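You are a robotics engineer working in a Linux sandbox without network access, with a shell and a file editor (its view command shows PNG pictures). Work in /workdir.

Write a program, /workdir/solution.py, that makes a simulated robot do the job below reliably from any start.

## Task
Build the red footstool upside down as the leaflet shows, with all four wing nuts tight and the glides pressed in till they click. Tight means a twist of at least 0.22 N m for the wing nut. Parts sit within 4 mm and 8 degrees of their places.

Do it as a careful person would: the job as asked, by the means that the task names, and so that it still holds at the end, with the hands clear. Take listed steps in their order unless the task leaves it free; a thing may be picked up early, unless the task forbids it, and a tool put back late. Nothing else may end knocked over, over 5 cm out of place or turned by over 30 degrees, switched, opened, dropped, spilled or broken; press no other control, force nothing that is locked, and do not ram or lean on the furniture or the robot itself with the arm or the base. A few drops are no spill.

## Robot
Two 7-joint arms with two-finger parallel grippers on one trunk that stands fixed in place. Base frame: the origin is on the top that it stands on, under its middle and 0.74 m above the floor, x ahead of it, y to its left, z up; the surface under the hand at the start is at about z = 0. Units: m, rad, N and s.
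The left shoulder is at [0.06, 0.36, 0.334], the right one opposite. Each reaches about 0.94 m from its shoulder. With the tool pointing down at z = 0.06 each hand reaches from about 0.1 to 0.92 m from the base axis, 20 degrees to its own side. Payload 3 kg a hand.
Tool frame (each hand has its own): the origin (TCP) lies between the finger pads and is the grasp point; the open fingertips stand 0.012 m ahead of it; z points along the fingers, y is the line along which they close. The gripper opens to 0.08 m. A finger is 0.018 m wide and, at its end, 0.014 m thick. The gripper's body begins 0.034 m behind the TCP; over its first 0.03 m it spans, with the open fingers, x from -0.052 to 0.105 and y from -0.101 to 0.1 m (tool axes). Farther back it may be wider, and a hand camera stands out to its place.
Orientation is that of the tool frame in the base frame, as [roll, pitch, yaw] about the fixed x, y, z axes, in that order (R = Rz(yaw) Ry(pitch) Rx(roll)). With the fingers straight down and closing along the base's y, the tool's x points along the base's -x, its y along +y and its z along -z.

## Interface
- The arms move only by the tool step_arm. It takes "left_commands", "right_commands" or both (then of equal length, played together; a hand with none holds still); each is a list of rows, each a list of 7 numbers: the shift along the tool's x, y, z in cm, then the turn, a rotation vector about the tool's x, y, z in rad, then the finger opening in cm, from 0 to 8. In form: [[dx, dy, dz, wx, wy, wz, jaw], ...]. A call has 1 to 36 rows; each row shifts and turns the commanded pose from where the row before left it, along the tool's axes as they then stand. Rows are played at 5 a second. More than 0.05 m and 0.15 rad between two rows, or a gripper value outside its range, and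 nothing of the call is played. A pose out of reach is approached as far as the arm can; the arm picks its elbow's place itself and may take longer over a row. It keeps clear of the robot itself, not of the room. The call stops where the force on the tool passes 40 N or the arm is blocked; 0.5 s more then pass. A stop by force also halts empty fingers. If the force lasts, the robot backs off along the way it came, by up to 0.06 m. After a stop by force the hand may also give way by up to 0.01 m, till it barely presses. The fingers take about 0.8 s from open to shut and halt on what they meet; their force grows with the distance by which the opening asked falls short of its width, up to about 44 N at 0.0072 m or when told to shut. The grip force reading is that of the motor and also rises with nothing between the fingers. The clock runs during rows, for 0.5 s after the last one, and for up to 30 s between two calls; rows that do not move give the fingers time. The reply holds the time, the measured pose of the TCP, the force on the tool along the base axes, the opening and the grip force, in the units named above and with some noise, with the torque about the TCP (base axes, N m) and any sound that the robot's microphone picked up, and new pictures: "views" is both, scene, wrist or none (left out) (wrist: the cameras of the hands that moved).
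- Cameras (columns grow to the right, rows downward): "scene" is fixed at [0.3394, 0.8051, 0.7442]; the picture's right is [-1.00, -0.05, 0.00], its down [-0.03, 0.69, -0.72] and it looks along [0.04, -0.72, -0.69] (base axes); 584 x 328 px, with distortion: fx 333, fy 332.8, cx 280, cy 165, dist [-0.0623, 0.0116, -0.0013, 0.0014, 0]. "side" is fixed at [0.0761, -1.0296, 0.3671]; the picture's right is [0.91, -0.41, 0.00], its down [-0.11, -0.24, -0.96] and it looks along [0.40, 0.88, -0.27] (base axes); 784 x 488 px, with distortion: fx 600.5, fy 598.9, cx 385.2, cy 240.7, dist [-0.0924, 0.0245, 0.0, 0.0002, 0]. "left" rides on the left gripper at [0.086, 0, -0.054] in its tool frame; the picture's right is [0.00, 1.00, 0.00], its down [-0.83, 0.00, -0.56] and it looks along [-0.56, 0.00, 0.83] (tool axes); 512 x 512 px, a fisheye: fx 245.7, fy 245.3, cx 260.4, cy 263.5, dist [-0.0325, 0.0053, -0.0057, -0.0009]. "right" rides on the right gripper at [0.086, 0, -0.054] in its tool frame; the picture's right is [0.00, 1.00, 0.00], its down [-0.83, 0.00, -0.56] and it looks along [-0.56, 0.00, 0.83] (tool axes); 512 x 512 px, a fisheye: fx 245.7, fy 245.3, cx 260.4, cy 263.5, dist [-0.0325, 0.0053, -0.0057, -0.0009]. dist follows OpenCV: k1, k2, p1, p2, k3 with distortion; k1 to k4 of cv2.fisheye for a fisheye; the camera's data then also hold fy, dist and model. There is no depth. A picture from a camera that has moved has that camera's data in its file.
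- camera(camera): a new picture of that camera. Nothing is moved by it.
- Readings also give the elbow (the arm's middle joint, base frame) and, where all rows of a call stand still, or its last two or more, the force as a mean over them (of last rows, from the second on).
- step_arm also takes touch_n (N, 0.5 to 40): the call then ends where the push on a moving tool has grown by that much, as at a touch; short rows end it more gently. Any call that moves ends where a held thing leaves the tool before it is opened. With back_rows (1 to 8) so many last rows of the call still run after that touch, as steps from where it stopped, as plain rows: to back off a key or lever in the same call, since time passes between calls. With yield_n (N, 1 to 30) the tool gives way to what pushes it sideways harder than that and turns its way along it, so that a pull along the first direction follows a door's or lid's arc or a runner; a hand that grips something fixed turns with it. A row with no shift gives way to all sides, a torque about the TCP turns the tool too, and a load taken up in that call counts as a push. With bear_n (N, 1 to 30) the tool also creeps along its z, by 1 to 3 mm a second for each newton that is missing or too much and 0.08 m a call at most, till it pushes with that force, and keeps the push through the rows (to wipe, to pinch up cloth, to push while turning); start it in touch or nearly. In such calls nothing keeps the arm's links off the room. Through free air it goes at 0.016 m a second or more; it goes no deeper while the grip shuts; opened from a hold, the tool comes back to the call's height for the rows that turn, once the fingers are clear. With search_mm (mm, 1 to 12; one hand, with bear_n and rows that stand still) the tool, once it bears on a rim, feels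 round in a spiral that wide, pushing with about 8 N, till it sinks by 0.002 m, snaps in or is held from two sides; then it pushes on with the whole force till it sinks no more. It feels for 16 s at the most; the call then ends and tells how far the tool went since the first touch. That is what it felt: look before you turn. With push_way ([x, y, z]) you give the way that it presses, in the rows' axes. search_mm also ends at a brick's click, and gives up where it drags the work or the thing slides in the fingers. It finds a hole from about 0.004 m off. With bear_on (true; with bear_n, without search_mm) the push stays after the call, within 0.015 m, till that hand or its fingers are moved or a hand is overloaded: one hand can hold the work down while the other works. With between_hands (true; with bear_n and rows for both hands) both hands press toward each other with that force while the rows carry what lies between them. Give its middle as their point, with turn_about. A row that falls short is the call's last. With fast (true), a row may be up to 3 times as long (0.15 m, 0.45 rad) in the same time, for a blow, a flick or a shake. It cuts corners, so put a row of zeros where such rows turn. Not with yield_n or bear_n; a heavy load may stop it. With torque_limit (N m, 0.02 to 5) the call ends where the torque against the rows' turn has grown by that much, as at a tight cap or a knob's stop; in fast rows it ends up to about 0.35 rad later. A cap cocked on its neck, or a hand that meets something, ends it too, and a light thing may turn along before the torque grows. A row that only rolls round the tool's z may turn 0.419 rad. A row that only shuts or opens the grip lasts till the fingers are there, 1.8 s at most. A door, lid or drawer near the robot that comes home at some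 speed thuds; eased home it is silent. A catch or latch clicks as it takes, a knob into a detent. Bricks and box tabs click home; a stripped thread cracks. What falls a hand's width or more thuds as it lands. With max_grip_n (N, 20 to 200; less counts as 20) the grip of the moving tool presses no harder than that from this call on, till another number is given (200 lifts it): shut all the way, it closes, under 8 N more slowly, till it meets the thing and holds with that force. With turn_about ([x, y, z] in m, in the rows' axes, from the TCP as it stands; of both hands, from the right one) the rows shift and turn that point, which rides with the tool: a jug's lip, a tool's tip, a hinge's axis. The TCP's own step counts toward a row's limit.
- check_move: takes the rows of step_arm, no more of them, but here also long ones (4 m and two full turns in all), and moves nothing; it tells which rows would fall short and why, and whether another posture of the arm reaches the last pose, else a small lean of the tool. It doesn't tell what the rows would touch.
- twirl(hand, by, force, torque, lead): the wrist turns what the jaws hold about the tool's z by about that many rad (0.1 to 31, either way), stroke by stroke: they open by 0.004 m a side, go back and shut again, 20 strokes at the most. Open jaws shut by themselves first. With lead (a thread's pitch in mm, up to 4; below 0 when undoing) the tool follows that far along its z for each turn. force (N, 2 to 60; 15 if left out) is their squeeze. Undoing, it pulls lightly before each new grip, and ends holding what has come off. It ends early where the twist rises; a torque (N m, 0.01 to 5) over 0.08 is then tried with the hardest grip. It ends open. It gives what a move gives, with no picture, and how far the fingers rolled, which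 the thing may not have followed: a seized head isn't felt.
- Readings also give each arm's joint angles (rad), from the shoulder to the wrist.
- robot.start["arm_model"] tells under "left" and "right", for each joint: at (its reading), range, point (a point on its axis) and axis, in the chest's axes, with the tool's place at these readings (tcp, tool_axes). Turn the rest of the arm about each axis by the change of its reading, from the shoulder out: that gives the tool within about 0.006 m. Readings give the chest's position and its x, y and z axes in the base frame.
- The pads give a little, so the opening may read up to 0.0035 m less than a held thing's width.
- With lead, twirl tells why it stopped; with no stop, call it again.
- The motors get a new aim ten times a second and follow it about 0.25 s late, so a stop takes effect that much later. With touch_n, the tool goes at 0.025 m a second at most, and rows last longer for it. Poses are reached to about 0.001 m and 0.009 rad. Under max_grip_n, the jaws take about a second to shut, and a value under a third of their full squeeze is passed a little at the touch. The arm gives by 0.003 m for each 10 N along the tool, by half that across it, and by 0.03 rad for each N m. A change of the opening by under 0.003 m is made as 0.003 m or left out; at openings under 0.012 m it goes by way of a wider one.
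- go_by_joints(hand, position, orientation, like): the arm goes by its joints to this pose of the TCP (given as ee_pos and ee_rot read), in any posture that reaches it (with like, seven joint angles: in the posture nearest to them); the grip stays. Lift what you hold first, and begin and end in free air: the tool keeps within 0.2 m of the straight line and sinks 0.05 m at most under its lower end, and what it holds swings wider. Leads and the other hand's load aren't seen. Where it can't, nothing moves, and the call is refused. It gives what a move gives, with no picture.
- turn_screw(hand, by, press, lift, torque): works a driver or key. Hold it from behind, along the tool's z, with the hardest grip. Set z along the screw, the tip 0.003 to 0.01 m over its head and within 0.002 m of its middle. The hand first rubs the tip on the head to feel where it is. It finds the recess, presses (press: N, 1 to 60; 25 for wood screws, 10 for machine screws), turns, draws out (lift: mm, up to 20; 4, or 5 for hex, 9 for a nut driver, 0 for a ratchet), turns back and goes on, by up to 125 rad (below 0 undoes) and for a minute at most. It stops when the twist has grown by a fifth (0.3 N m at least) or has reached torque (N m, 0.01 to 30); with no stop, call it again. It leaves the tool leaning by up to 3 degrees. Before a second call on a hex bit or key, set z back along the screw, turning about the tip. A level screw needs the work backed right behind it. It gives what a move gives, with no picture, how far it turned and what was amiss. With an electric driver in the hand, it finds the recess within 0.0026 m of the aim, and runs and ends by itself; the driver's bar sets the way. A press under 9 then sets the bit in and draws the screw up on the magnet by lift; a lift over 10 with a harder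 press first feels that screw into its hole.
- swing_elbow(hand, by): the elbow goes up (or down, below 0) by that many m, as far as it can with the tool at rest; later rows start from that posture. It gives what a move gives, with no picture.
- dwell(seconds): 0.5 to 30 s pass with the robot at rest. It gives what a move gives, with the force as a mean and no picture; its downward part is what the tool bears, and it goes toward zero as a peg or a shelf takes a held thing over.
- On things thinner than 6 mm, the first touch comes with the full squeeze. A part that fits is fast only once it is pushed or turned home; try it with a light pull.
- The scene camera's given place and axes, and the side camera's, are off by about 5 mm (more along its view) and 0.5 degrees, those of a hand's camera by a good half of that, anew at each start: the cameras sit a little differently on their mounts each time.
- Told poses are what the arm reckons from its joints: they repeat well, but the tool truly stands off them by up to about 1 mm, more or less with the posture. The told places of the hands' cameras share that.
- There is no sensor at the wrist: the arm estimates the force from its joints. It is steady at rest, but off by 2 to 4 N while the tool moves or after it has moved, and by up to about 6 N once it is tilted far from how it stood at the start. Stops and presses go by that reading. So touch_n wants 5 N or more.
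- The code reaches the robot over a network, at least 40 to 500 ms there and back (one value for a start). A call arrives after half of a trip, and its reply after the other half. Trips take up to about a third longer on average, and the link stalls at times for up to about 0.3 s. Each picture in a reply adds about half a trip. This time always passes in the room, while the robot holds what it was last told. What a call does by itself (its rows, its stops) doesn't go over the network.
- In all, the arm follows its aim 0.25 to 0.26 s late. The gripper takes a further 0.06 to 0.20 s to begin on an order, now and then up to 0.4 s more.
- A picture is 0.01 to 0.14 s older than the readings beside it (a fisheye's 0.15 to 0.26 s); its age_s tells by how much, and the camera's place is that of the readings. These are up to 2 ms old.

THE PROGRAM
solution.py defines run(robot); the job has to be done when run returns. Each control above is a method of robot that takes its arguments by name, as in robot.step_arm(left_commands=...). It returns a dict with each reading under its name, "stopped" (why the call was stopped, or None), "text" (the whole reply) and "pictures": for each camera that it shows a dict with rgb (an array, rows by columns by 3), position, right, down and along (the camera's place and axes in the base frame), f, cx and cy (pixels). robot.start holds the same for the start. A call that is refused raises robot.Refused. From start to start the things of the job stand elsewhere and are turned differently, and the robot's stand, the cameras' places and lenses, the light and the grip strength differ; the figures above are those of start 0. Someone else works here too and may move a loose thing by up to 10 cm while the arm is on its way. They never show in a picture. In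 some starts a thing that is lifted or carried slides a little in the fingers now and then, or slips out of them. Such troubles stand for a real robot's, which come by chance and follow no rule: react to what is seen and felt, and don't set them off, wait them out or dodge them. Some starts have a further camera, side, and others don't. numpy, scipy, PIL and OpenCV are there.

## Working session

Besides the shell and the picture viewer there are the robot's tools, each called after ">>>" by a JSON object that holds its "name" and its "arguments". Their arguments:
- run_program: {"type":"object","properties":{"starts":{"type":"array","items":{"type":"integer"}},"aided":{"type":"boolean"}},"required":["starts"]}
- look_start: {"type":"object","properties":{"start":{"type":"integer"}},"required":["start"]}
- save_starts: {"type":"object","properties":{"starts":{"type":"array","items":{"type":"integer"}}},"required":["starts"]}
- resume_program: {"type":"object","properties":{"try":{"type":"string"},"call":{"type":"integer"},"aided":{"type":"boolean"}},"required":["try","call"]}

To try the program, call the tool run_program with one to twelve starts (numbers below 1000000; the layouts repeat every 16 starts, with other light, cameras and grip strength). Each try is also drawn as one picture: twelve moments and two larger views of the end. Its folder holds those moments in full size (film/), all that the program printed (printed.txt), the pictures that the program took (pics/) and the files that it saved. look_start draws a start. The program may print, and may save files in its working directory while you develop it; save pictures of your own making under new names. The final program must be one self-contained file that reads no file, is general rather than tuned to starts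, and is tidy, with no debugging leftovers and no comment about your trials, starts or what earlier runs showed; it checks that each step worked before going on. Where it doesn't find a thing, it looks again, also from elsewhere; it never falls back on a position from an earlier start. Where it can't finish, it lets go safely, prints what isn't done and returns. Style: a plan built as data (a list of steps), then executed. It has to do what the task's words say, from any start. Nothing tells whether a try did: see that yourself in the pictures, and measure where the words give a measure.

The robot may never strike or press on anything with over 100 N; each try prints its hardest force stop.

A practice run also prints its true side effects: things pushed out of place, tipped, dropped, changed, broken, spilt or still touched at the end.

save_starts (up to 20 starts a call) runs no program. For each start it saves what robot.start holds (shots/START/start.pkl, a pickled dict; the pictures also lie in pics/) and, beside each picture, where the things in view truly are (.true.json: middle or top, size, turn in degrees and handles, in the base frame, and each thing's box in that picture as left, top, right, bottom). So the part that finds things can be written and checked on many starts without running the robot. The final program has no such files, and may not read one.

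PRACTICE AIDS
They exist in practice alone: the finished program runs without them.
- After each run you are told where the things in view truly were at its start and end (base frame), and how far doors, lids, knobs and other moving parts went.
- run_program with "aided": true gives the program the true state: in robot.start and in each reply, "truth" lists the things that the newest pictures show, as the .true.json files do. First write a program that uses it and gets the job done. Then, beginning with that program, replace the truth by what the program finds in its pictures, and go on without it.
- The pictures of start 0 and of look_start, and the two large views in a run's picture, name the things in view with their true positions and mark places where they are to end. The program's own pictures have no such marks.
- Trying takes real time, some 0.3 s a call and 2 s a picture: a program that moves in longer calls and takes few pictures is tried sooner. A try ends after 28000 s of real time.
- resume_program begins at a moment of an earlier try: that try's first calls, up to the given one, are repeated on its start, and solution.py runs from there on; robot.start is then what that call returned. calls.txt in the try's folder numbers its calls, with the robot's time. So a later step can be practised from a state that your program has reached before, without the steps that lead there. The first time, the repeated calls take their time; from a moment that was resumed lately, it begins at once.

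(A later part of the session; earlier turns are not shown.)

```bash
cd /workdir && cat src/30_room.py src/40_view.py
```

```text
# ---------------------------------------------------------------- clearances and paths

BASE_BALLS = np.array([(0, 0, 0.03, 0.075), (0, 0, 0.09, 0.068), (-0.08, 0, 0.03, 0.09), (0, 0, 0.15, 0.06),
                       (0, 0, 0.21, 0.06)])
HAND_BALLS = np.array([(0, -0.07, -0.07, 0.05), (0, 0, -0.07, 0.055), (0, 0.07, -0.07, 0.05), (0.085, 0, -0.065, 0.03),
                       (0, -0.04, -0.01, 0.028), (0, 0.04, -0.01, 0.028)])
FAR = 0.04          # clearances are told up to here
OWN_MARGIN = 0.028  # kept from the robot itself on top of any other margin
WALL = 0.86


class Room:
    """What one arm has to keep clear of, while the other stands still."""

    def __init__(self, arm, other, bodies):
        self.chain, self.refused = arm.chain, arm.refused
        self.cloud = np.concatenate([apply(b.T, b.shape.cloud) for b in bodies])
        self.owners = np.concatenate([np.full(len(b.shape.cloud), id(b)) for b in bodies])
        self.tree = cKDTree(self.cloud, balanced_tree=False)
        frames = other.chain.frames(other.q)
        bases = [BASE_BALLS[:, :3] + a.chain.shoulder * (1, 1, 0) for a in (arm, other)]
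        self.balls = np.concatenate(bases + [other.chain.balls(frames), apply(frames[7], HAND_BALLS[:, :3])])
        self.radii = np.concatenate([BASE_BALLS[:, 3], BASE_BALLS[:, 3], BALL_RADIUS, HAND_BALLS[:, 3]])

    def around_tool(self, T, solids, but=None, table=0.0):
        """The clearance of solids that ride on the tool from all things but one, and from the table, eased by table."""
        corners = apply(T, solids.corners)
        least = min(FAR, corners[:, 2].min() + table, WALL - corners[:, 0].max())
        low, high = corners.min(0) - FAR, corners.max(0) + FAR
        near = np.flatnonzero(self.cloud[:, 2] > low[2])
        near = near[((self.cloud[near] > low) & (self.cloud[near] < high)).all(1) & (self.owners[near] != id(but))]
        return min(least, solids.nearest(apply(inv(T), self.cloud[near])))

    def around_arm(self, postures, solids):
        """The clearance of the links from things, and of the links and the tool from the robot itself."""
        frames = self.chain.frames(postures)
        balls, tools = self.chain.balls(frames), inv(frames[:, 7])
        moving, near_end, far_end = BALL_LINK > 1, BALL_LINK < 2, BALL_LINK > 3
        things = self.tree.query(balls[:, moving], distance_upper_bound=0.07 + FAR)[0]
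        things = np.minimum(things, np.minimum(balls[:, moving, 2], WALL - balls[:, moving, 0])) - BALL_RADIUS[moving]
        fixed = np.concatenate([np.broadcast_to(self.balls, (len(balls),) + self.balls.shape), balls[:, near_end]], 1)
        radii = np.concatenate([self.radii, BALL_RADIUS[near_end]])
        far = norm(balls[:, far_end, None] - fixed[:, None]) - BALL_RADIUS[far_end, None] - radii
        elbow = norm(balls[:, moving & ~far_end, None] - self.balls) - BALL_RADIUS[moving & ~far_end, None] - self.radii
        tool = solids.distance(apply(tools, fixed).reshape(-1, 3)).reshape(len(balls), -1) - radii
        own = np.minimum.reduce([far.min((1, 2)), elbow.min((1, 2)), tool.min(1)]) - OWN_MARGIN
        return np.minimum(things.min(1), own).clip(max=FAR)

    def around(self, postures, solids):
        tools = self.chain.frames(postures)[:, 7]
        return np.minimum(self.around_arm(postures, solids), [self.around_tool(T, solids) for T in tools])

    def column(self, T, high, solids, but, near, margin):
        """The best posture from which the tool goes straight down by high to T, with its cost, or None."""
        postures = self.chain.postures(T, 48)
        postures = postures[self.chain.slack(postures) > 0.06]
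        least = FAR
        for height in np.linspace(0, high, int(high / 0.02) + 2) if len(postures) else ():
            least = min(least, self.around_tool(raised(T, height), solids, but, table=0.008))
            if least < margin:
                return None
        costs = 0.6 * (1 - self.chain.slack(postures) / 0.5).clip(0) ** 2 + 0.1 * np.abs(postures[:, 2]) + 0.03 * norm(postures - near)
        order = np.argsort(costs)
        order = np.concatenate([order[:12:2], order[12::max(1, len(order) // 10)]])
        if not len(order):
            return None
        way, miss = self.chain.follow(postures[order], [raised(T, h) for h in np.linspace(0, high, 5)])
        good = (miss < 0.001) & (self.chain.slack(way).min(1) > 0.05) & (np.abs(np.diff(way, axis=1)).max((1, 2)) < 0.2 + high)
        if not good.any():
            return None
        way, costs = way[good], costs[order][good]
        room = self.around_arm(way[:, ::2].reshape(-1, 7), solids).reshape(-1, 3).min(1)
        costs += 1.5 * (1 - room / 0.03).clip(0) ** 2 + 0.6 * (1 - self.chain.slack(way).min(1) / 0.3).clip(0) ** 2 + 9 * (room < 0.002)
        best = costs.argmin()
        return (way[best, -1], costs[best] + 1.5 * max(0, 1 - least / 0.012) ** 2) if room[best] >= 0.002 else None

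    def free_between(self, a, b, solids, margins):
        """Whether the move by joints from posture a to b is one that the robot takes, and keeps its margins."""
        if any(np.abs(move - (a, b)).max() < 0.15 for move in self.refused):
            return False
        tools = self.chain.frames(np.linspace(a, b, 9))[:, 7]
        length = norm(np.diff(apply(tools, solids.corners), axis=0)).sum(0).max()
        shares = np.linspace(0, 1, int(length / 0.025) + 3)
        postures = a + shares[:, None] * (b - a)
        tools = self.chain.frames(postures)[:, 7]
        places = tools[:, :3, 3]
        if norm(places - np.linspace(places[0], places[-1], len(places))).max() > 0.17 \
                or places[:, 2].min() < places[[0, -1], 2].min() - 0.04:
            return False
        need = np.minimum(margins[0] + shares * length * 0.15, margins[1] + (1 - shares) * length * 0.15).clip(max=0.025)
        if (self.around_arm(postures, solids) < need - 0.01).any():
            return False
        return all(self.around_tool(tools[k], solids) >= need[k] for k in np.argsort(np.abs(shares - 0.5)))

    def stations(self, start, goal, rng, count):
        """Postures to pass through: above the two ends, in the open, and at random."""
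        out = []
        for q, other in ((start, goal), (goal, start)):
            T = self.chain.frames(q)[7]
            outward = unit((T[:3, 3] - self.chain.shoulder) * (1, 1, 0))
            stretch = 0.5 - norm((T[:3, 3] - self.chain.shoulder)[:2])
            for height, share in itertools.product((0.08, 0.17, 0.28), (0, 0.6)):
                way = [pose((Z * height + outward * stretch * share) * s) @ T for s in np.linspace(0.2, 1, 5)]
                out.append(self.chain.follow(q, way)[0][-1])
            out += [np.append(station[:6], other[6]) for station in out[-4:]]
        out += [a + s * (b - a) for a, b in zip(out[:6], out[10:16]) for s in (0.33, 0.67)]
        for _ in range(count):
            out.append(start + rng.random() * (goal - start) + rng.normal(size=7) * (0.4, 0.4, 0.4, 0.4, 0.5, 0.5, 0.5))
        out = np.array(out)
        return out[self.chain.slack(out) > 0.03]

    def path(self, start, goal, solids, rng):
        """Postures that lead to the goal by free moves of the joints, or None."""
        ends = (self.around(np.array([start, goal]), solids) - 0.002).clip(max=0.025)
        if self.free_between(start, goal, solids, ends):
            return [goal]
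        for count in (0, 60, 200):
            stations = self.stations(start, goal, rng, count)
            room = self.around(stations, solids)
            nodes = np.concatenate([[start, goal], stations[room > 0.015]])
            margins = np.concatenate([ends, (room[room > 0.015] - 0.002).clip(max=0.025)])
            cost, tried = np.abs(nodes[:, None] - nodes).max(-1) + 0.3 * norm(nodes[:, None] - nodes) + 0.7, set()
            cost[0, 1] = cost[1, 0] = 0
            while len(tried) < 150 + 3 * count:
                length, after = dijkstra(cost, indices=1, return_predecessors=True)
                if np.isinf(length[0]):
                    break
                route = [0]
                while route[-1] != 1:
                    route.append(after[route[-1]])
                for i, j in zip(route, route[1:]):
                    if (i, j) not in tried and not self.free_between(nodes[i], nodes[j], solids, margins[[i, j]]):
                        cost[i, j] = cost[j, i] = 0
                    tried |= {(i, j), (j, i)}
                    if cost[i, j] == 0:
                        break
                else:
                    return list(nodes[route[1:]])
        return None


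# ---------------------------------------------------------------- pictures

TONES = np.array([(1 / 3, 1 / 3, 1 / 3), (1, 0, -1), (1, -1, 0)], np.float32)  # brightness, warmth, redness
RIM = 250  # px; the fisheye's picture ends here


def ramp(value, low, high):
    return ((value - low) / (high - low)).clip(0, 1)


def likeness(colour, tones):
    """How far tones, with the table's brightness as 1, look like a colour."""
    light, warm, red = np.moveaxis(tones, -1, 0)
    warm, red = warm / (light + 0.1), red / (light + 0.1)
    if colour == 'wood':
        return ramp(warm, 0.12, 0.26) * ramp(red - 0.7 * warm, 0.04, -0.02)
    if colour == 'brass':
        return ramp(warm, 0.15, 0.35) * ramp(red - 0.41 * warm, 0.04, 0.0)
    if colour == 'red':
        return ramp(red, 0.15, 0.35) * ramp(red - 0.7 * warm, -0.02, 0.03)
    if colour == 'white':
        return ramp(light, 1.0, 1.3) * ramp(np.abs(warm), 0.3, 0.18)
    return ramp(np.abs(warm) + np.abs(red), 0.16, 0.08) * ramp(light, 0.3, 0.5)  # grey


@dataclass
class Lens:
    """How a hand's camera truly sits, against where it is told to be, and its colour cast."""
    shift: np.ndarray = field(default_factory=lambda: np.zeros(6))
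    gains: np.ndarray = field(default_factory=lambda: np.ones(3, np.float32))


class View:
    """One picture of a hand's camera, with what of the robot stands in the way."""

    def __init__(self, picture, lens, tool, opening, balls):
        self.rgb, self.lens, self.tool, self.balls = picture['rgb'], lens, tool, balls
        self.told = pose(picture['position'])
        left, _, right = np.linalg.svd(np.array([picture['right'], picture['down'], picture['along']]).T)
        self.told[:3, :3] = left @ right
        self.focus, self.centre = np.array([picture['f'], picture['fy']]), np.array([picture['cx'], picture['cy']])
        self.bend = np.append(picture['dist'][::-1], 1)
        self.hand = Solids(p for p in hand_solids(opening).pieces if p[0][0, 3] < 0.03).moved(tool)
        self.shift = np.zeros(6)
        self.develop()

    def develop(self):
        tones = (self.rgb * self.lens.gains) @ TONES.T
        light, warm, _ = tones[40:330:4, 60:450:4].reshape(-1, 3).T
        grey = np.abs(warm) < 0.12 * light
        self.tones = tones / max(60, np.percentile(light[grey], 70) if grey.any() else 0)

    @property
    def T(self):
        shift = self.lens.shift + self.shift
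        return self.told @ pose(shift[:3], shift[3:])

    def project(self, points):
        c = apply(inv(self.T), points)
        off = np.maximum(norm(c[..., :2]), 1e-9)
        angle = np.arctan2(off, c[..., 2]).clip(max=1.3)
        return self.centre + self.focus * c[..., :2] * (angle * np.polyval(self.bend, angle ** 2) / off)[..., None]

    def rays(self, pixels):
        flat = (pixels - self.centre) / self.focus
        angle = off = np.maximum(norm(flat), 1e-9)
        for _ in range(6):
            angle = (off / np.polyval(self.bend, angle ** 2)).clip(max=1.3)
        return np.concatenate([flat * (np.sin(angle) / off)[..., None], np.cos(angle)[..., None]], -1) @ self.T[:3, :3].T

    def read(self, pixels, image=None):
        image, flat = self.tones if image is None else image, np.float32(pixels).reshape(-1, 2)
        rows = np.resize(flat, (len(flat) // 1024 + 1, 1024, 2))
        values = cv2.remap(image, rows, None, cv2.INTER_LINEAR, borderMode=cv2.BORDER_REPLICATE)
        return values.reshape(-1, *image.shape[2:])[:len(flat)].reshape(pixels.shape[:-1] + image.shape[2:])

    def depths(self, bodies):
        """How far the view reaches before it meets the robot or these bodies, for each square of 4 pixels."""
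        eye, size = self.T[:3, 3], self.rgb.shape[0] // 4
        way = self.rays(np.mgrid[:size, :size][::-1].reshape(2, -1).T * 4 + 1.5)
        to = self.balls[:, :3] - eye
        along = way @ to.T
        hit = (norm(to) ** 2 - along ** 2 < self.balls[:, 3] ** 2) & (along > -self.balls[:, 3])
        depth = np.where(hit, along - self.balls[:, 3], 9).min(1)
        depth[self.hand.hides(eye + 0.25 * way, eye, 0.001)] = 0
        for body in bodies:
            cloud = apply(body.T, body.shape.cloud)
            column, row = (self.project(cloud) // 4).astype(int).clip(0, size - 1).T
            np.minimum.at(depth, row * size + column, norm(cloud - eye))
        depth[norm(np.mgrid[:size, :size].reshape(2, -1).T * 4 + 2 - 2.0 * size) > RIM] = 0
        return cv2.erode(np.float32(depth).reshape(size, size), np.ones((3, 3), np.uint8))

    def shows(self, points, bodies=(), grow=0.0):
        """Which points are in the picture, and hidden neither by the robot nor by these bodies."""
        seen, eye = norm(self.project(points) - np.array(self.rgb.shape[1::-1]) / 2) < RIM, self.T[:3, 3]
        if not seen.any():
            return seen
        way, depth = unit(points - eye), norm(points - eye)

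        def meet(spheres):
            to = spheres[:, :3] - eye
            along = way @ to.T
            return (norm(to) ** 2 - along ** 2 < spheres[:, 3] ** 2) & (along > -spheres[:, 3]), along - depth[:, None]

        hit, beyond = meet(self.balls)
        seen &= ~(hit & (beyond < 0)).any(1)
        seen[seen] = ~self.hand.hides(points[seen], eye, 0.001)
        spheres = np.array([(*b.middle, b.shape.radius + grow) for b in bodies]).reshape(-1, 4)
        hit, beyond = meet(spheres)
        hit &= beyond < spheres[:, 3]
        for k in np.flatnonzero(hit[seen].any(0)):
            test, into = seen & hit[:, k], inv(bodies[k].T)
            seen[test] = ~bodies[k].shape.solids.hides(apply(into, points[test]), apply(into, eye), grow)
        return seen


# ---------------------------------------------------------------- fitting models to the edges in pictures

class Trace:
    """The edges that a body should show in a view, and how strong the picture's edges are across each."""
    STEP = 0.5

    def __init__(self, body, view, others, reach):
        self.body, self.view, shape, eye = body, view, body.shape, apply(inv(body.T), view.T[:3, 3])
        point, way, out, rim, colour = shape.lines(eye)
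        across = unit(np.cross(way, eye - point))
        across *= np.where((across * out).sum(1) < 0, -1, 1)[:, None]
        keep = (norm(np.cross(way, unit(eye - point))) > 0.3) & ~shape.solids.hides(point + across * 3e-4 * rim[:, None], eye, -4e-4)
        keep[keep] = view.shows(apply(body.T, point[keep]), [b for b in others if b is not body], 5e-4)
        self.local, self.rim, colour = point[keep], rim[keep], colour[keep]
        self.points, way, across = apply(body.T, self.local), way[keep] @ body.T[:3, :3].T, across[keep] @ body.T[:3, :3].T
        self.pixels, ahead, aside = view.project(self.points + np.stack([0 * way, way, across]) * 1e-4)
        along = unit(ahead - self.pixels)
        self.normals = along[:, ::-1] * (1, -1)
        scale = ((aside - self.pixels) * self.normals).sum(1) / 1e-4
        self.normals *= np.sign(scale)[:, None]
        self.pull = across * np.abs(scale)[:, None]  # px across the edge for each metre that the point moves
        self.offsets = np.arange(-reach, reach + 0.1, self.STEP)
        wide = np.arange(-reach - 2, reach + 2.1, self.STEP)
        tones = view.read(self.pixels[:, None, None] + wide[:, None, None] * self.normals[:, None, None]
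                          + np.array([-1, 0, 1])[:, None] * along[:, None, None]).mean(2)
        self.inside, self.outside = tones[:, :-8], tones[:, 8:]
        level = tones[:, :, 0].mean(1, keepdims=True) + 0.25
        self.strength = norm(tones[:, 5:-3] - tones[:, 3:-5]) / level
        for name in set(colour) - {'any'}:
            inside, outside = self.inside[colour == name], self.outside[colour == name]
            if name == 'dark':
                proper = ramp((outside[..., 0] + 0.05) / (inside[..., 0] + 0.05), 1.0, 1.15)
            else:
                inside, outside = (likeness(shape.colour if name == 'own' else name, t) for t in (inside, outside))
                proper = inside * (1 - 0.6 * outside)
            self.strength[colour == name] *= 0.15 + 0.85 * proper
        self.firm = np.where(colour == 'any', 0.5, 1.0)

    def __len__(self):
        return len(self.points)

    def by_body(self):
        """How the edges move across themselves as the body shifts and turns about its middle, in base axes."""
        return np.hstack([self.pull, np.cross(self.points - self.body.middle, self.pull)])

    def by_camera(self):
        T = self.view.T
        return -np.hstack([self.pull @ T[:3, :3], np.cross(self.points - T[:3, 3], self.pull) @ T[:3, :3]])

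    def peaks(self, width):
        """The likeliest edge near each sample: how far off it is, and how clear from 0 to 1."""
        s, rows = self.strength, np.arange(len(self))
        crest = (s[:, 1:-1] >= s[:, :-2]) & (s[:, 1:-1] > s[:, 2:])
        k = (crest * s[:, 1:-1] * np.exp(-0.5 * (self.offsets[1:-1] / width) ** 2)).argmax(1)
        a, b, c = (s[rows, k + i] for i in range(3))
        found = self.offsets[k + 1] + self.STEP * (0.5 * (a - c) / np.minimum(a - 2 * b + c, -1e-6)).clip(-1, 1)
        return found, crest[rows, k] * ramp(b, 0.03, 0.2)


def nudge(body, step):
    middle = body.middle
    body.T = pose(middle + step[:3], step[3:]) @ pose(-middle) @ body.T


def strayed(body, home):
    """The step that has led from the pose home to the body's."""
    return np.concatenate([body.middle - apply(home, body.shape.middle), rotvec(body.T @ inv(home))])


def leeway(shift, turn, axes=np.eye(3)):
    """Six steps (columns) by which a pose may be off: mm and degrees, along and about these axes."""
    return np.kron(np.eye(2), axes[:3, :3]) * np.concatenate([np.ones(3) * shift * MM, np.ones(3) * turn * DEG])


def seek(body, views, others, free):
    """Moves the body to where its edges match best within about twice its leeway."""
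    traces = [t for t in (Trace(body, v, others, 0) for v in views) if len(t)]
    if not traces:
        return
    reach = int(np.clip(2.2 * np.percentile(np.concatenate([norm(t.by_body() @ free) for t in traces]), 90), 3, 40))
    traces = [Trace(body, t.view, others, reach) for t in traces]
    moves = np.concatenate([t.by_body() @ free for t in traces]) / Trace.STEP
    strength = np.tanh(np.concatenate([t.strength for t in traces]) / 0.25)
    pick = np.random.default_rng(0).permutation(len(moves))[:300]
    moves, strength, rng = np.float32(moves[pick]), strength[pick], np.random.default_rng(1)
    trials, starts = np.vstack([np.zeros(6), rng.normal(size=(1500, 6))]), np.arange(len(pick)) * strength.shape[1]
    for spread in (0.4, 0.2, 0.1, 0.05, 0):
        blurred = ndimage.gaussian_filter1d(strength, max(1.0, spread * reach * 0.6), axis=1)
        blurred[:, [0, -1]] = blurred.mean()
        index = (np.float32(trials) @ moves.T + reach / Trace.STEP + 0.5).clip(0, strength.shape[1] - 1).astype(np.int32)
        worth = blurred.ravel()[index + starts].mean(1) * (1 - 0.006 * (trials ** 2).sum(1))
        best = trials[np.argsort(-worth)[:25]]
        trials = np.vstack([best, np.repeat(best, 24, 0) + rng.normal(size=(600, 6)) * spread])
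    nudge(body, free @ best[0])


def equations(trace, width):
    """Offsets of the picture's edges from the model's, and the weights that they deserve."""
    found, clear = trace.peaks(width)
    return found, clear * trace.firm / (1 + (found / (0.4 * width)) ** 2) ** 2


def fit(body, views, others, free, coarse=True):
    """Fits the body's pose to the views within its leeway; its score becomes the share of its outline that is seen."""
    home = body.T
    if coarse:
        seek(body, views, others, free)
    for width in (2.5, 1.8, 1.3, 1.3):
        traces = [t for t in (Trace(body, v, others, 4) for v in views) if len(t)]
        if not traces:
            body.score = 0.0
            return body
        views, J = [t.view for t in traces], np.concatenate([t.by_body() for t in traces]) @ free
        found, weight = np.hstack([equations(t, width) for t in traces])
        nudge(body, free @ np.linalg.solve(J.T * weight @ J + np.eye(6), J.T * weight @ found
                                           - np.linalg.solve(free, strayed(body, home))))
    found, clear = np.hstack([t.peaks(1.3) for t in traces])
    worth = np.concatenate([t.firm ** 2 for t in traces])[:, None] \
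        * (unit(np.concatenate([t.pull for t in traces])) @ body.T[:3, :3]) ** 2
    met, due = np.sqrt(clear) * ramp(np.abs(found), 1.5, 0.7) @ worth, worth.sum(0)
    overall = met.sum() / (due.sum() + 3)
    body.score = float(overall + ((met + 2 * overall) / (due + 2)).min()) / 2
    return body


def calibrate(bodies, views, others, widths=(4, 3, 2.5, 2, 1.5, 1.3, 1.3)):
    """Fits bodies that rest on the table and the places of the cameras together."""
    lenses, homes = list({id(v.lens): v.lens for v in views}.values()), [b.T for b in bodies]
    owners = bodies + lenses + views
    column = {id(owner): 6 * k + np.arange(6) for k, owner in enumerate(owners)}
    spread = np.concatenate([np.diag(leeway((5, 5, 0.1), (0.05, 0.05, 5)))] * len(bodies)
                            + [np.diag(leeway(4, 0.3))] * len(lenses) + [np.diag(leeway(0.1, 0.02))] * len(views))
    for width in widths:
        state = np.concatenate([strayed(b, home) for b, home in zip(bodies, homes)] + [o.shift for o in lenses + views])
        H, g = np.diag(spread ** -2), -state / spread ** 2
        for body, view in itertools.product(bodies, views):
            trace = Trace(body, view, others, int(2 * width) + 1)
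            if len(trace):
                found, weight = equations(trace, width)
                J = np.hstack([trace.by_body(), trace.by_camera(), trace.by_camera()])
                k = np.concatenate([column[id(owner)] for owner in (body, view.lens, view)])
                H[np.ix_(k, k)] += J.T * weight @ J
                g[k] += J.T * weight @ found
        steps = np.linalg.solve(H, g).reshape(-1, 6)
        for body, step in zip(bodies, steps):
            nudge(body, step)
        for owner, step in zip(lenses + views, steps[len(bodies):]):
            owner.shift = owner.shift + step


def balance(views):
    """Takes the colour cast out of one camera's views: the table is grey."""
    table = np.stack(np.meshgrid(np.arange(0.08, 0.56, 0.02), np.arange(-0.44, 0.45, 0.02), [0]), -1).reshape(-1, 3)
    colours = np.concatenate([v.read(v.project(table[v.shows(table)]), v.rgb) for v in views]) + 1.0
    casts = np.log(colours / colours.mean(1, keepdims=True))
    usual = norm(casts - np.median(casts, 0)) < 0.08
    views[0].lens.gains = np.float32(np.exp(-np.median(casts[usual], 0)))
    for view in views:
        view.develop()
```

```bash
cd /workdir && cat src/45_find.py src/50_arm.py src/60_plan.py
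```

```text
# ---------------------------------------------------------------- finding things

class Hull:
    """For each cell of a region, how well it has a colour in all the views that show it."""

    def __init__(self, views, colour, known, region, pitch=0.003, strict=1.2):
        self.low, self.pitch = np.array(region[0]), pitch
        blocks = np.ceil((np.array(region[1]) - self.low) / pitch / 4).astype(int)
        masks, depths = [self.verdicts(v, colour, pitch) for v in views], [v.depths(known) for v in views]

        def poll(cells, judge, leave):
            votes = np.zeros((len(cells), 2))
            for view, mask, depth in zip(views, masks, depths):
                alive = np.flatnonzero(votes[:, 1] < leave)
                points = self.low + cells[alive] * pitch
                pixels, far = view.project(points), norm(points - view.T[:3, 3])
                column, row = (pixels // 4).astype(int).clip(0, len(depth) - 1).T
                votes[alive] += (far < depth[row, column] + 0.008)[:, None] * judge(view, mask, pixels, far)
            return votes[:, 0] * (votes[:, 1] < leave), votes[:, 1]

        def nearby(view, mask, pixels, far):
            away = cv2.distanceTransform(np.uint8(mask[..., 1] > 0.5), cv2.DIST_L2, 3)
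            near = view.read(pixels, away) * far < 3.2 * pitch * view.focus[0]
            return np.stack([near, ~near], 1)

        cells = np.indices(blocks).reshape(3, -1).T * 4
        cells = cells[poll(cells + 1.5, nearby, 1.5)[0] >= min(2, len(views))]
        cells = (cells[:, None] + np.indices((4, 4, 4)).reshape(3, -1).T).reshape(-1, 3)
        hits, misses = poll(cells, lambda view, mask, pixels, far: view.read(pixels, mask), 2.5 / strict)
        value = np.exp(-strict * misses) * ramp(hits, 0.6 if len(views) > 1 else 0, min(1.8, len(views)))
        self.grid = np.zeros(blocks * 4 + 2, np.uint8)
        self.grid[tuple(cells.T + 1)] = value * 255
        self.points = self.low + cells[value > 0.3] * pitch
        for body in known:
            self.clear(body)

    @staticmethod
    def verdicts(view, colour, pitch):
        """How far each pixel speaks for the colour and how far against it; glare speaks for nothing."""
        like, light = likeness(colour, view.tones), view.tones[..., 0]
        if colour == 'white' and pitch < 0.005:
            like *= ramp(light * 100 / cv2.medianBlur(np.uint8((light * 100).clip(1, 255)), 61), 1.08, 1.2)
        glare = ramp(light, 1.25, 1.4) * (colour in ('wood', 'brass'))
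        return np.float32(np.stack([like, (1 - like) * (1 - glare)], -1))

    def cells(self, points):
        cells = ((points - self.low) / self.pitch + 1.5).astype(np.int32)
        return tuple(cells[..., k].clip(0, self.grid.shape[k] - 1) for k in range(3))

    def clear(self, body, margin=0.003):
        near = np.flatnonzero(norm(self.points - body.middle) < body.shape.radius + margin)
        near = near[body.shape.solids.distance(apply(inv(body.T), self.points[near])) < margin]
        self.grid[self.cells(self.points[near])] = 0
        self.points = np.delete(self.points, near, 0)

    def match(self, turns, places, points):
        return self.grid[self.cells(np.einsum('nij,mj->nmi', turns, points, optimize=True) + places[:, None])].mean(1) / 255

    def propose(self, shape, probes, rests, rng, count=40000):
        """Poses at which the shape fills the hull best, one for each place; rests None allows any turn and height."""
        inside, outside = (p - shape.middle for p in probes)
        if rests is None:
            points, turns = self.points, Rotation.random(count, rng).as_matrix()
        else:
            points, rest = self.points, np.array(rests)[rng.integers(len(rests), size=count)]
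            turns = (spin(rng.uniform(0, 2 * np.pi, count)) @ rest)[:, :3, :3]
            heights = rest[:, 2, :3] @ shape.middle + rest[:, 2, 3]
            levels = np.unique((heights + turns[:, 2] @ inside[0]).round(3))
            points = points[np.abs(points[:, 2:] - levels).min(1) < 1.5 * self.pitch]
        if not len(points):
            return []
        places = points[rng.integers(len(points), size=count)] - turns @ inside[0]
        loose = np.ones(6) if rests is None else np.array([1, 1, 0, 0, 0, 1])
        if rests is not None:
            places[:, 2] = heights
        keep = np.argsort(0.5 * self.match(turns, places, outside[:8]) - self.match(turns, places, inside[:12]))[:2500]
        turns, places = turns[keep], places[keep]
        for spread in (0.006, 0.004, 0.003, 0.002, 0.001, 0):
            worth = self.match(turns, places, inside) - 0.7 * self.match(turns, places, outside)
            order, best = np.argsort(-worth), []
            while len(order) and len(best) < 10:
                near = norm(places[order] - places[order[0]]) < 0.02
                best.append(order[near][:4 if spread else 1])
                order = order[~near]
            best = np.concatenate(best)
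            steps = rng.normal(size=(len(best), 30, 6)) * loose * spread * (np.arange(30) > 0)[:, None]
            turns, places, worth = turns[best], places[best], worth[best]
            if spread:
                turns = Rotation.from_rotvec(steps[..., 3:].reshape(-1, 3) / shape.radius).as_matrix() @ np.repeat(turns, 30, 0)
                places = (places[:, None] + steps[..., :3]).reshape(-1, 3)
        return [pose(place, rotvec(turn)) @ pose(-shape.middle) for turn, place in zip(turns[worth > 0.25], places[worth > 0.25])]


def spread_out(points, count):
    """So many of the points, the first near their middle and each next as far from the others as can be."""
    chosen, far = [], -norm(points - points.mean(0))
    for k in range(count):
        chosen.append(points[far.argmax()])
        far = np.minimum(far if k else np.inf, norm(points - chosen[-1]))
    return np.array(chosen)


def probes_of(shape):
    """Points that have the shape's colour, and points next to them that have not."""
    if shape is TOP:
        return [spread_out(np.array([e.point for e in outline(rectangle(x, y), FELT)]), 50) for x, y in ((283, 213), (255, 184))]
    if shape is LEAFLET:
        rims = [np.array([e.point for e in outline(rectangle(240 + d, 420 + d, 120), 0) if e.point[0] < 0.2]) for d in (-16, 30)]
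        return [spread_out(apply(turned(Y, -60 * DEG), rim), 50) for rim in rims]
    if shape is GLIDE:
        return [np.concatenate([ring(count) * r + Z * z for count, r, z in rings]) * MM
                for rings in (((1, 0, 20), (11, 9, 20), (6, 5, 20)), ((12, 17, 20), (6, 9, 32), (6, 9, 8)))]
    inside, outside = shape.cloud - shape.normals * 0.0017, shape.cloud + shape.normals * 0.006
    return spread_out(inside[shape.solids.distance(inside) < -0.001], 50), spread_out(outside[shape.solids.distance(outside) > 0.005], 80)


def resting(shape, axis, angle):
    T = turned(axis, angle * DEG)
    return raised(T, -apply(T, shape.cloud)[:, 2].min())


STOCK = {TOP: 1, LEAFLET: 1, PLATE: 1, LEG: 4, LONG_RAIL: 2, BAR: 1, LONG_CLEAT: 1, SHORT_CLEAT: 1, NOTCHED_RAIL: 2, NUT: 4, GLIDE: 4}
PROBES = {shape: probes_of(shape) for shape in STOCK}
ON_TABLE, ANYHOW = leeway((3, 3, 0.1), (0.05, 0.05, 3)), leeway(3, 4)


def overlap(a, b):
    """The share of one body's surface that lies well inside the other."""
    if norm(a.middle - b.middle) > a.shape.radius + b.shape.radius:
        return 0.0
    return max((q.shape.solids.distance(apply(inv(q.T) @ p.T, (p.shape.cloud - 0.002 * p.shape.normals)[::5])) < 0).mean()
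               for p, q in ((a, b), (b, a)))


def slot_shades(leg, views, others):
    """For each side of a leg's block, how much darker its middle is than its flanks, and how well that is seen."""
    shades, weights = np.zeros((2, 4))
    points = np.array([(BLOCK / 2 + 0.7, y, z) for y in (0, -12, 12) for z in np.linspace(SLOT_FOOT + 8, BLOCK_TOP - 5, 8)]) * MM
    for k, view in itertools.product(range(4), views):
        T = leg.T @ turned(Z, k * np.pi / 2)
        spots = apply(T, points)
        facing = unit(view.T[:3, 3] - spots[4]) @ T[:3, 0]
        if facing > 0.15:
            seen = view.shows(spots, [b for b in others if b is not leg] + [leg], -3e-4).reshape(3, -1).all(0)
            light = np.log(view.read(view.project(spots))[:, 0] + 0.05).reshape(3, -1)[:, seen]
            weight = facing * 0.3 / norm(view.T[:3, 3] - spots[4]) / 8
            shades[k] += weight * (light[1:].min(0) - light[0]).clip(-0.2, 0.5).sum()
            weights[k] += weight * seen.sum()
    return shades / np.maximum(weights, 1e-6), weights


def turn_to_slots(leg, views, others):
    """Turns a leg's model so that its slots lie where the dark stripes are; tells how sure that is."""
    shades, weights = slot_shades(leg, views, others)
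    evidence = (shades - 0.1).clip(-0.1, 0.1) / 0.1 * weights
    pairs = evidence + np.roll(evidence, -1)
    leg.T = leg.T @ turned(Z, pairs.argmax() * np.pi / 2)
    return np.diff(np.sort(pairs))[-1]


def settle(body, views, others, free):
    """Fits a newly found body, also turned over in the ways that leave its bulk the same."""
    fit(body, views, others, free)
    if body.shape is LEG:
        turn_to_slots(body, views, others)
        return fit(body, views, others, free, coarse=False)
    if body.shape in (LONG_RAIL, NOTCHED_RAIL) and free is ANYHOW:
        twin = Body(body.shape, body.T @ at(z=RAIL_TOP) @ turned(X, np.pi))
        return max(body, fit(twin, views, others, free, coarse=False), key=lambda b: b.score)
    return body


def table_ends(views):
    """The y at which the grey table ends on the right and on the left."""
    ys = np.arange(-0.9, 0.9, 0.01)
    spots = np.stack(np.meshgrid(np.arange(0.05, 0.6, 0.02), ys, [0]), -1).reshape(-1, 3)
    grey, shown = np.zeros((2, len(ys)))
    for view in views:
        seen = view.shows(spots)
        grey += (seen * likeness('grey', view.read(view.project(spots)))).reshape(len(ys), -1).sum(1)
        shown += seen.reshape(len(ys), -1).sum(1)
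    beyond = ndimage.median_filter(grey / (shown + 1), 5) < 0.25
    return max(ys[beyond & (ys < -0.4)], default=-0.9), min(ys[beyond & (ys > 0.4)], default=0.9)


def discover(shapes, views, bodies, fixed, region, rng, least):
    """Looks in the views for those things of these shapes that the bodies lack, and adds them."""
    def lacking(shape):
        return STOCK[shape] - sum(b.shape is shape for b in bodies)

    for colour in dict.fromkeys(shape.colour for shape in shapes):
        kinds = [shape for shape in shapes if shape.colour == colour and lacking(shape)]
        large = TOP in kinds or LEAFLET in kinds
        hull = kinds and Hull(views, colour, bodies + fixed, region, *((0.005, 0.4) if large else ()))
        for free, shape in itertools.product((ON_TABLE,) if large else (ON_TABLE, ANYHOW), kinds):
            refused = []
            for _ in range(STOCK[shape] + 1):
                poses = hull.propose(shape, PROBES[shape], [np.eye(4)] if free is ON_TABLE else None, rng) if lacking(shape) else []
                poses = [T for T in poses if all(np.greater(gap(T, R), (0.005, 0.15)).any() for R in refused)]
                found = [settle(Body(shape, T), views, bodies + fixed, free) for T in poses[:lacking(shape) + 1]]
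                refused += poses[:len(found)]
                for body in sorted(found, key=lambda b: -b.score):
                    if DEBUG and body.score > 0.3: print('   ', shape.name, free is ANYHOW, body.middle, round(body.score, 2))
                    if lacking(shape) and body.score > least and all(overlap(body, b) < 0.15 for b in bodies):
                        bodies.append(body)
                        hull.clear(body)
DEBUG = False


# ---------------------------------------------------------------- moving an arm

class Trouble(Exception):
    """Something did not go as planned; the message tells what."""


class Arm:
    """One arm: its readings, what it holds, and its basic moves."""

    def __init__(self, robot, hand):
        self.robot, self.hand, self.chain, self.lens = robot, hand, Chain(robot.start, hand), Lens()
        self.opening, self.held, self.in_hand, self.refused = 0.08, None, np.eye(4), []
        self.note(robot.start)
        self.aim = self.T  # the commanded pose

    def note(self, reply):
        self.q, self.T = np.array(reply[self.hand + '_joint angles']), pose(reply[self.hand + '_ee_pos'])
        self.T[:3, :3] = Rotation.from_euler('xyz', reply[self.hand + '_ee_rot']).as_matrix()
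        self.width, self.force = reply[self.hand + '_gripper_width'], np.array(reply[self.hand + '_contact_force'])
        self.torque = np.array(reply[self.hand + '_ft_torque'])
        if self.held:
            self.held.T = self.T @ self.in_hand
        return reply

    @property
    def solids(self):
        hand = hand_solids(max(self.width, self.opening))
        return hand + self.held.shape.solids.moved(self.in_hand) if self.held else hand

    def play(self, poses, **options):
        """Takes the tool through these poses, a row or more for each; the last reply tells what stopped it."""
        poses = [between(A, B, share) for A, B in zip([self.aim] + poses, poses)
                 for share in np.linspace(0, 1, int(max(np.divide(gap(A, B), (0.045, 0.14)))) + 2)[1:]]
        for k in range(0, len(poses), 36):
            line = [self.aim] + poses[k:k + 36]
            rows = [[*(step[:3, 3] * 100).tolist(), *rotvec(step).tolist(), self.opening * 100]
                    for step in inv(np.array(line[:-1])) @ line[1:]]
            wanted = {'views': options.get('views', 'none') if k + 36 >= len(poses) else 'none'}
            reply = self.note(self.robot.step_arm(**{self.hand + '_commands': rows, **options, **wanted}))
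            self.aim = line[-1]
            if reply['stopped']:
                self.aim = min((between(A, B, s) for A, B in zip(line, line[1:]) for s in np.linspace(0, 1, 11)),
                               key=lambda T: np.dot(gap(T, self.T), (1, 0.05)))
                break
        if np.greater(gap(self.aim, self.T), (0.003, 0.03)).any():
            self.aim = self.T
        return reply

    def move(self, goal, speed=0.1, rest=0, **options):
        """Takes the tool straight to the goal, easing in and out, and lets it rest for so many rows."""
        far, angle = gap(self.aim, goal)
        count = int(np.ceil(max(far / speed * 5, angle / 0.085, 1)))
        shares = np.arange(1, count + 1) / count
        shares = shares if 'touch_n' in options else (shares + shares ** 2 * (3 - 2 * shares)) / 2
        return self.play([between(self.aim, goal, s) for s in shares] + [goal] * rest, **options)

    def glide(self, goal, speed=0.1, rest=0, **options):
        """A move through free air, which has to arrive."""
        reply = self.move(goal, speed, rest, **options)
        if not reply['stopped'] and np.greater(gap(self.T, goal), (0.0012, 0.01)).any():
            self.aim = self.T
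            reply = self.move(goal, speed, rest, **options)
        if reply['stopped'] or np.greater(gap(self.T, goal), (0.004, 0.03)).any():
            raise Trouble(f"the {self.hand} hand did not arrive ({reply['stopped'] or 'out of reach'})")
        return reply

    def fingers(self, opening, **options):
        self.opening = float(np.clip(opening, 0, 0.08))
        return self.play([self.aim], **options)

    def swing(self, q):
        """Goes by the joints to a posture; tells whether the arm is there, and notes a move that it will not make."""
        T = self.chain.frames(q)[7]
        try:
            reply = self.note(self.robot.go_by_joints(hand=self.hand, position=T[:3, 3].tolist(), like=q.tolist(),
                                                      orientation=Rotation.from_matrix(T[:3, :3]).as_euler('xyz').tolist()))
        except self.robot.Refused:
            self.refused.append(np.array([self.q, q]))
            return False
        self.aim = T
        if reply['stopped'] or gap(self.T, T)[0] > 0.01:
            self.aim = self.T
            raise Trouble(f"the {self.hand} arm did not arrive ({reply['stopped']})")
        return norm(np.subtract(*self.chain.balls(self.chain.frames(np.array([self.q, q])))))[BALL_LINK > 1].max() < 0.03


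# ---------------------------------------------------------------- grasps, and the choice of a way to move a part

class Grasp(NamedTuple):
    T: np.ndarray   # the tool's pose in the part's frame
    width: float
    cost: float


def grasps(shape, width, places, yaws, pitches):
    """Grasps from (x, z, cost) in mm, yaws and pitches in degrees, without those where the hand would touch the part."""
    hand, out = hand_solids((width + 8) * MM), []
    for (x, z, cost), yaw, pitch in itertools.product(places, yaws, pitches):
        T = hand_down((x * MM, 0, z * MM), yaw * DEG, pitch * DEG)
        if shape in (LONG_CLEAT, SHORT_CLEAT, NUT):
            T = raised(T, max(0, 0.001 - apply(T, hand.corners)[:, 2].min()))
        if hand.nearest(apply(inv(T), shape.cloud)) > 0.002:
            out.append(Grasp(T, width * MM, cost + abs(pitch) / 45 + (pitch / 60) ** 2 + 0.2 * (pitch < -25)))
    return out


def both_ways(*values):
    return sorted({s * v for v in values for s in (-1, 1)})


GRASPS = {
    LEG: grasps(LEG, BEAD, [(0, 169, 0)], range(0, 360, 30), both_ways(0, 20, 35, 45, 60))
    + grasps(LEG, 27, [(0, 100, 0.3)], range(0, 360, 30), both_ways(62, 75)),
    LONG_RAIL: grasps(LONG_RAIL, RAIL, [(x, z, abs(x) / 60 + (z > 42) * 0.2) for x in both_ways(0, 15, 22, 28, 35) for z in (40, 46)],
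                      (0, 180), both_ways(0, 12, 25)),
    NOTCHED_RAIL: [g for side, yaw in ((1, 180), (-1, 0)) for g in grasps(NOTCHED_RAIL, RAIL, [(side * 38, 53, 0)], [yaw], (25, 15))],
    LONG_CLEAT: grasps(LONG_CLEAT, CLEAT, [(x, 12, abs(x) / 60) for x in both_ways(0, 20, 26, 32)], (0, 180), both_ways(0, 12, 25, 40)),
    SHORT_CLEAT: grasps(SHORT_CLEAT, CLEAT, [(x, 12, abs(x) / 60) for x in both_ways(0, 12, 24)], (0, 180), both_ways(0, 12, 25, 40)),
    NUT: grasps(NUT, 13, [(0, 12, 0)], (0, 180), both_ways(0, 12, 25, 40)),
    GLIDE: grasps(GLIDE, CAP, [(0, 24, 0)], range(0, 360, 30), both_ways(0, 15, 30, 45, 60)),
}
SPARE, LET_GO = 0.016, 0.008  # how much wider than a part the fingers are when they take it and when they leave it
HOVER = 0.065                 # a part is looked at from this far above its grasp


@dataclass(eq=False)
class Goal:
    """A pose for a part, the height from which it is lowered there, and how far it may be left to slide by itself."""
    T: np.ndarray
    high: float
    cost: float = 0.0
    slide: float = 0.0
    seat: object = None


@dataclass
class Way:
    cost: float
    arm: Arm
    body: Body
    grasp: Grasp
    goal: Goal
    over_part: np.ndarray
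    over_goal: np.ndarray


class Planner:
    """Finds a hand and a grasp that suit both the place where a part is and the one where it is to go."""

    def __init__(self, rooms, active, barred):
        self.rooms, self.active, self.barred, self.known = rooms, active, barred, {}

    def access(self, arm, body, at_pose, grasp, opening, high, slide=0.0):
        key = arm, id(body) * (at_pose is body.T), at_pose.tobytes(), id(grasp), slide
            T, hand = raised(at_pose, slide) @ grasp.T, hand_solids(grasp.width + opening)
            found = T[2, 2] < -0.15 and abs(T[2, 1]) < 0.6 and self.rooms[arm].column(T, high - slide, hand, body, arm.q, 0.002)
            part = apply(at_pose, body.shape.cloud)
            clear = found and all(hand.nearest(apply(inv(raised(T, h)), part)) > 0.001 for h in (0.015, 0.035, 0.06))
            self.known[key] = found if clear else None

    def taking(self, arm, body, grasp):
        return (arm, body, id(grasp)) not in self.barred and self.access(arm, body, body.T, grasp, SPARE, HOVER)

    def leaving(self, arm, body, grasp, goal):
        return self.access(arm, body, goal.T, grasp, LET_GO, goal.high, goal.slide)

    def direct(self, bodies, goals, patience=40):
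        """The cheapest way to bring one of the bodies to one of the goals with a single grasp, or None."""
        options, best = [], None
        for arm, body, grasp, goal in itertools.product(self.rooms, bodies, GRASPS[bodies[0].shape], goals):
            ends = [(T @ grasp.T)[:3] for T in (body.T, goal.T)]
            spans = [norm(end[:2, 3] - 0.2 * end[:2, 2] - arm.chain.shoulder[:2]) for end in ends]
            if max(spans) < 0.84 and ends[0][2, 2] < -0.15:
                guess = grasp.cost + goal.cost + 0.1 * (arm is not self.active) + 1.5 * (1 + ends[0][2, 2]) + 0.3 * (1 - body.score)
                options.append((guess + sum(abs(s - 0.5) + 12 * max(0, 0.34 - s) for s in spans), arm, body, grasp, goal))
        for guess, arm, body, grasp, goal in sorted(options, key=lambda option: option[0]):
            if best and (guess + 0.4 > best.cost or patience < 0):
                break
            asked = len(self.known)
            taking = self.taking(arm, body, grasp)
            leaving = taking and self.leaving(arm, body, grasp, goal)
            patience -= bool(best) * (len(self.known) - asked)
            if leaving and (not best or guess + taking[1] + leaving[1] < best.cost):
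                best = Way(guess + taking[1] + leaving[1], arm, body, grasp, goal, taking[0], leaving[0])
        return best
```

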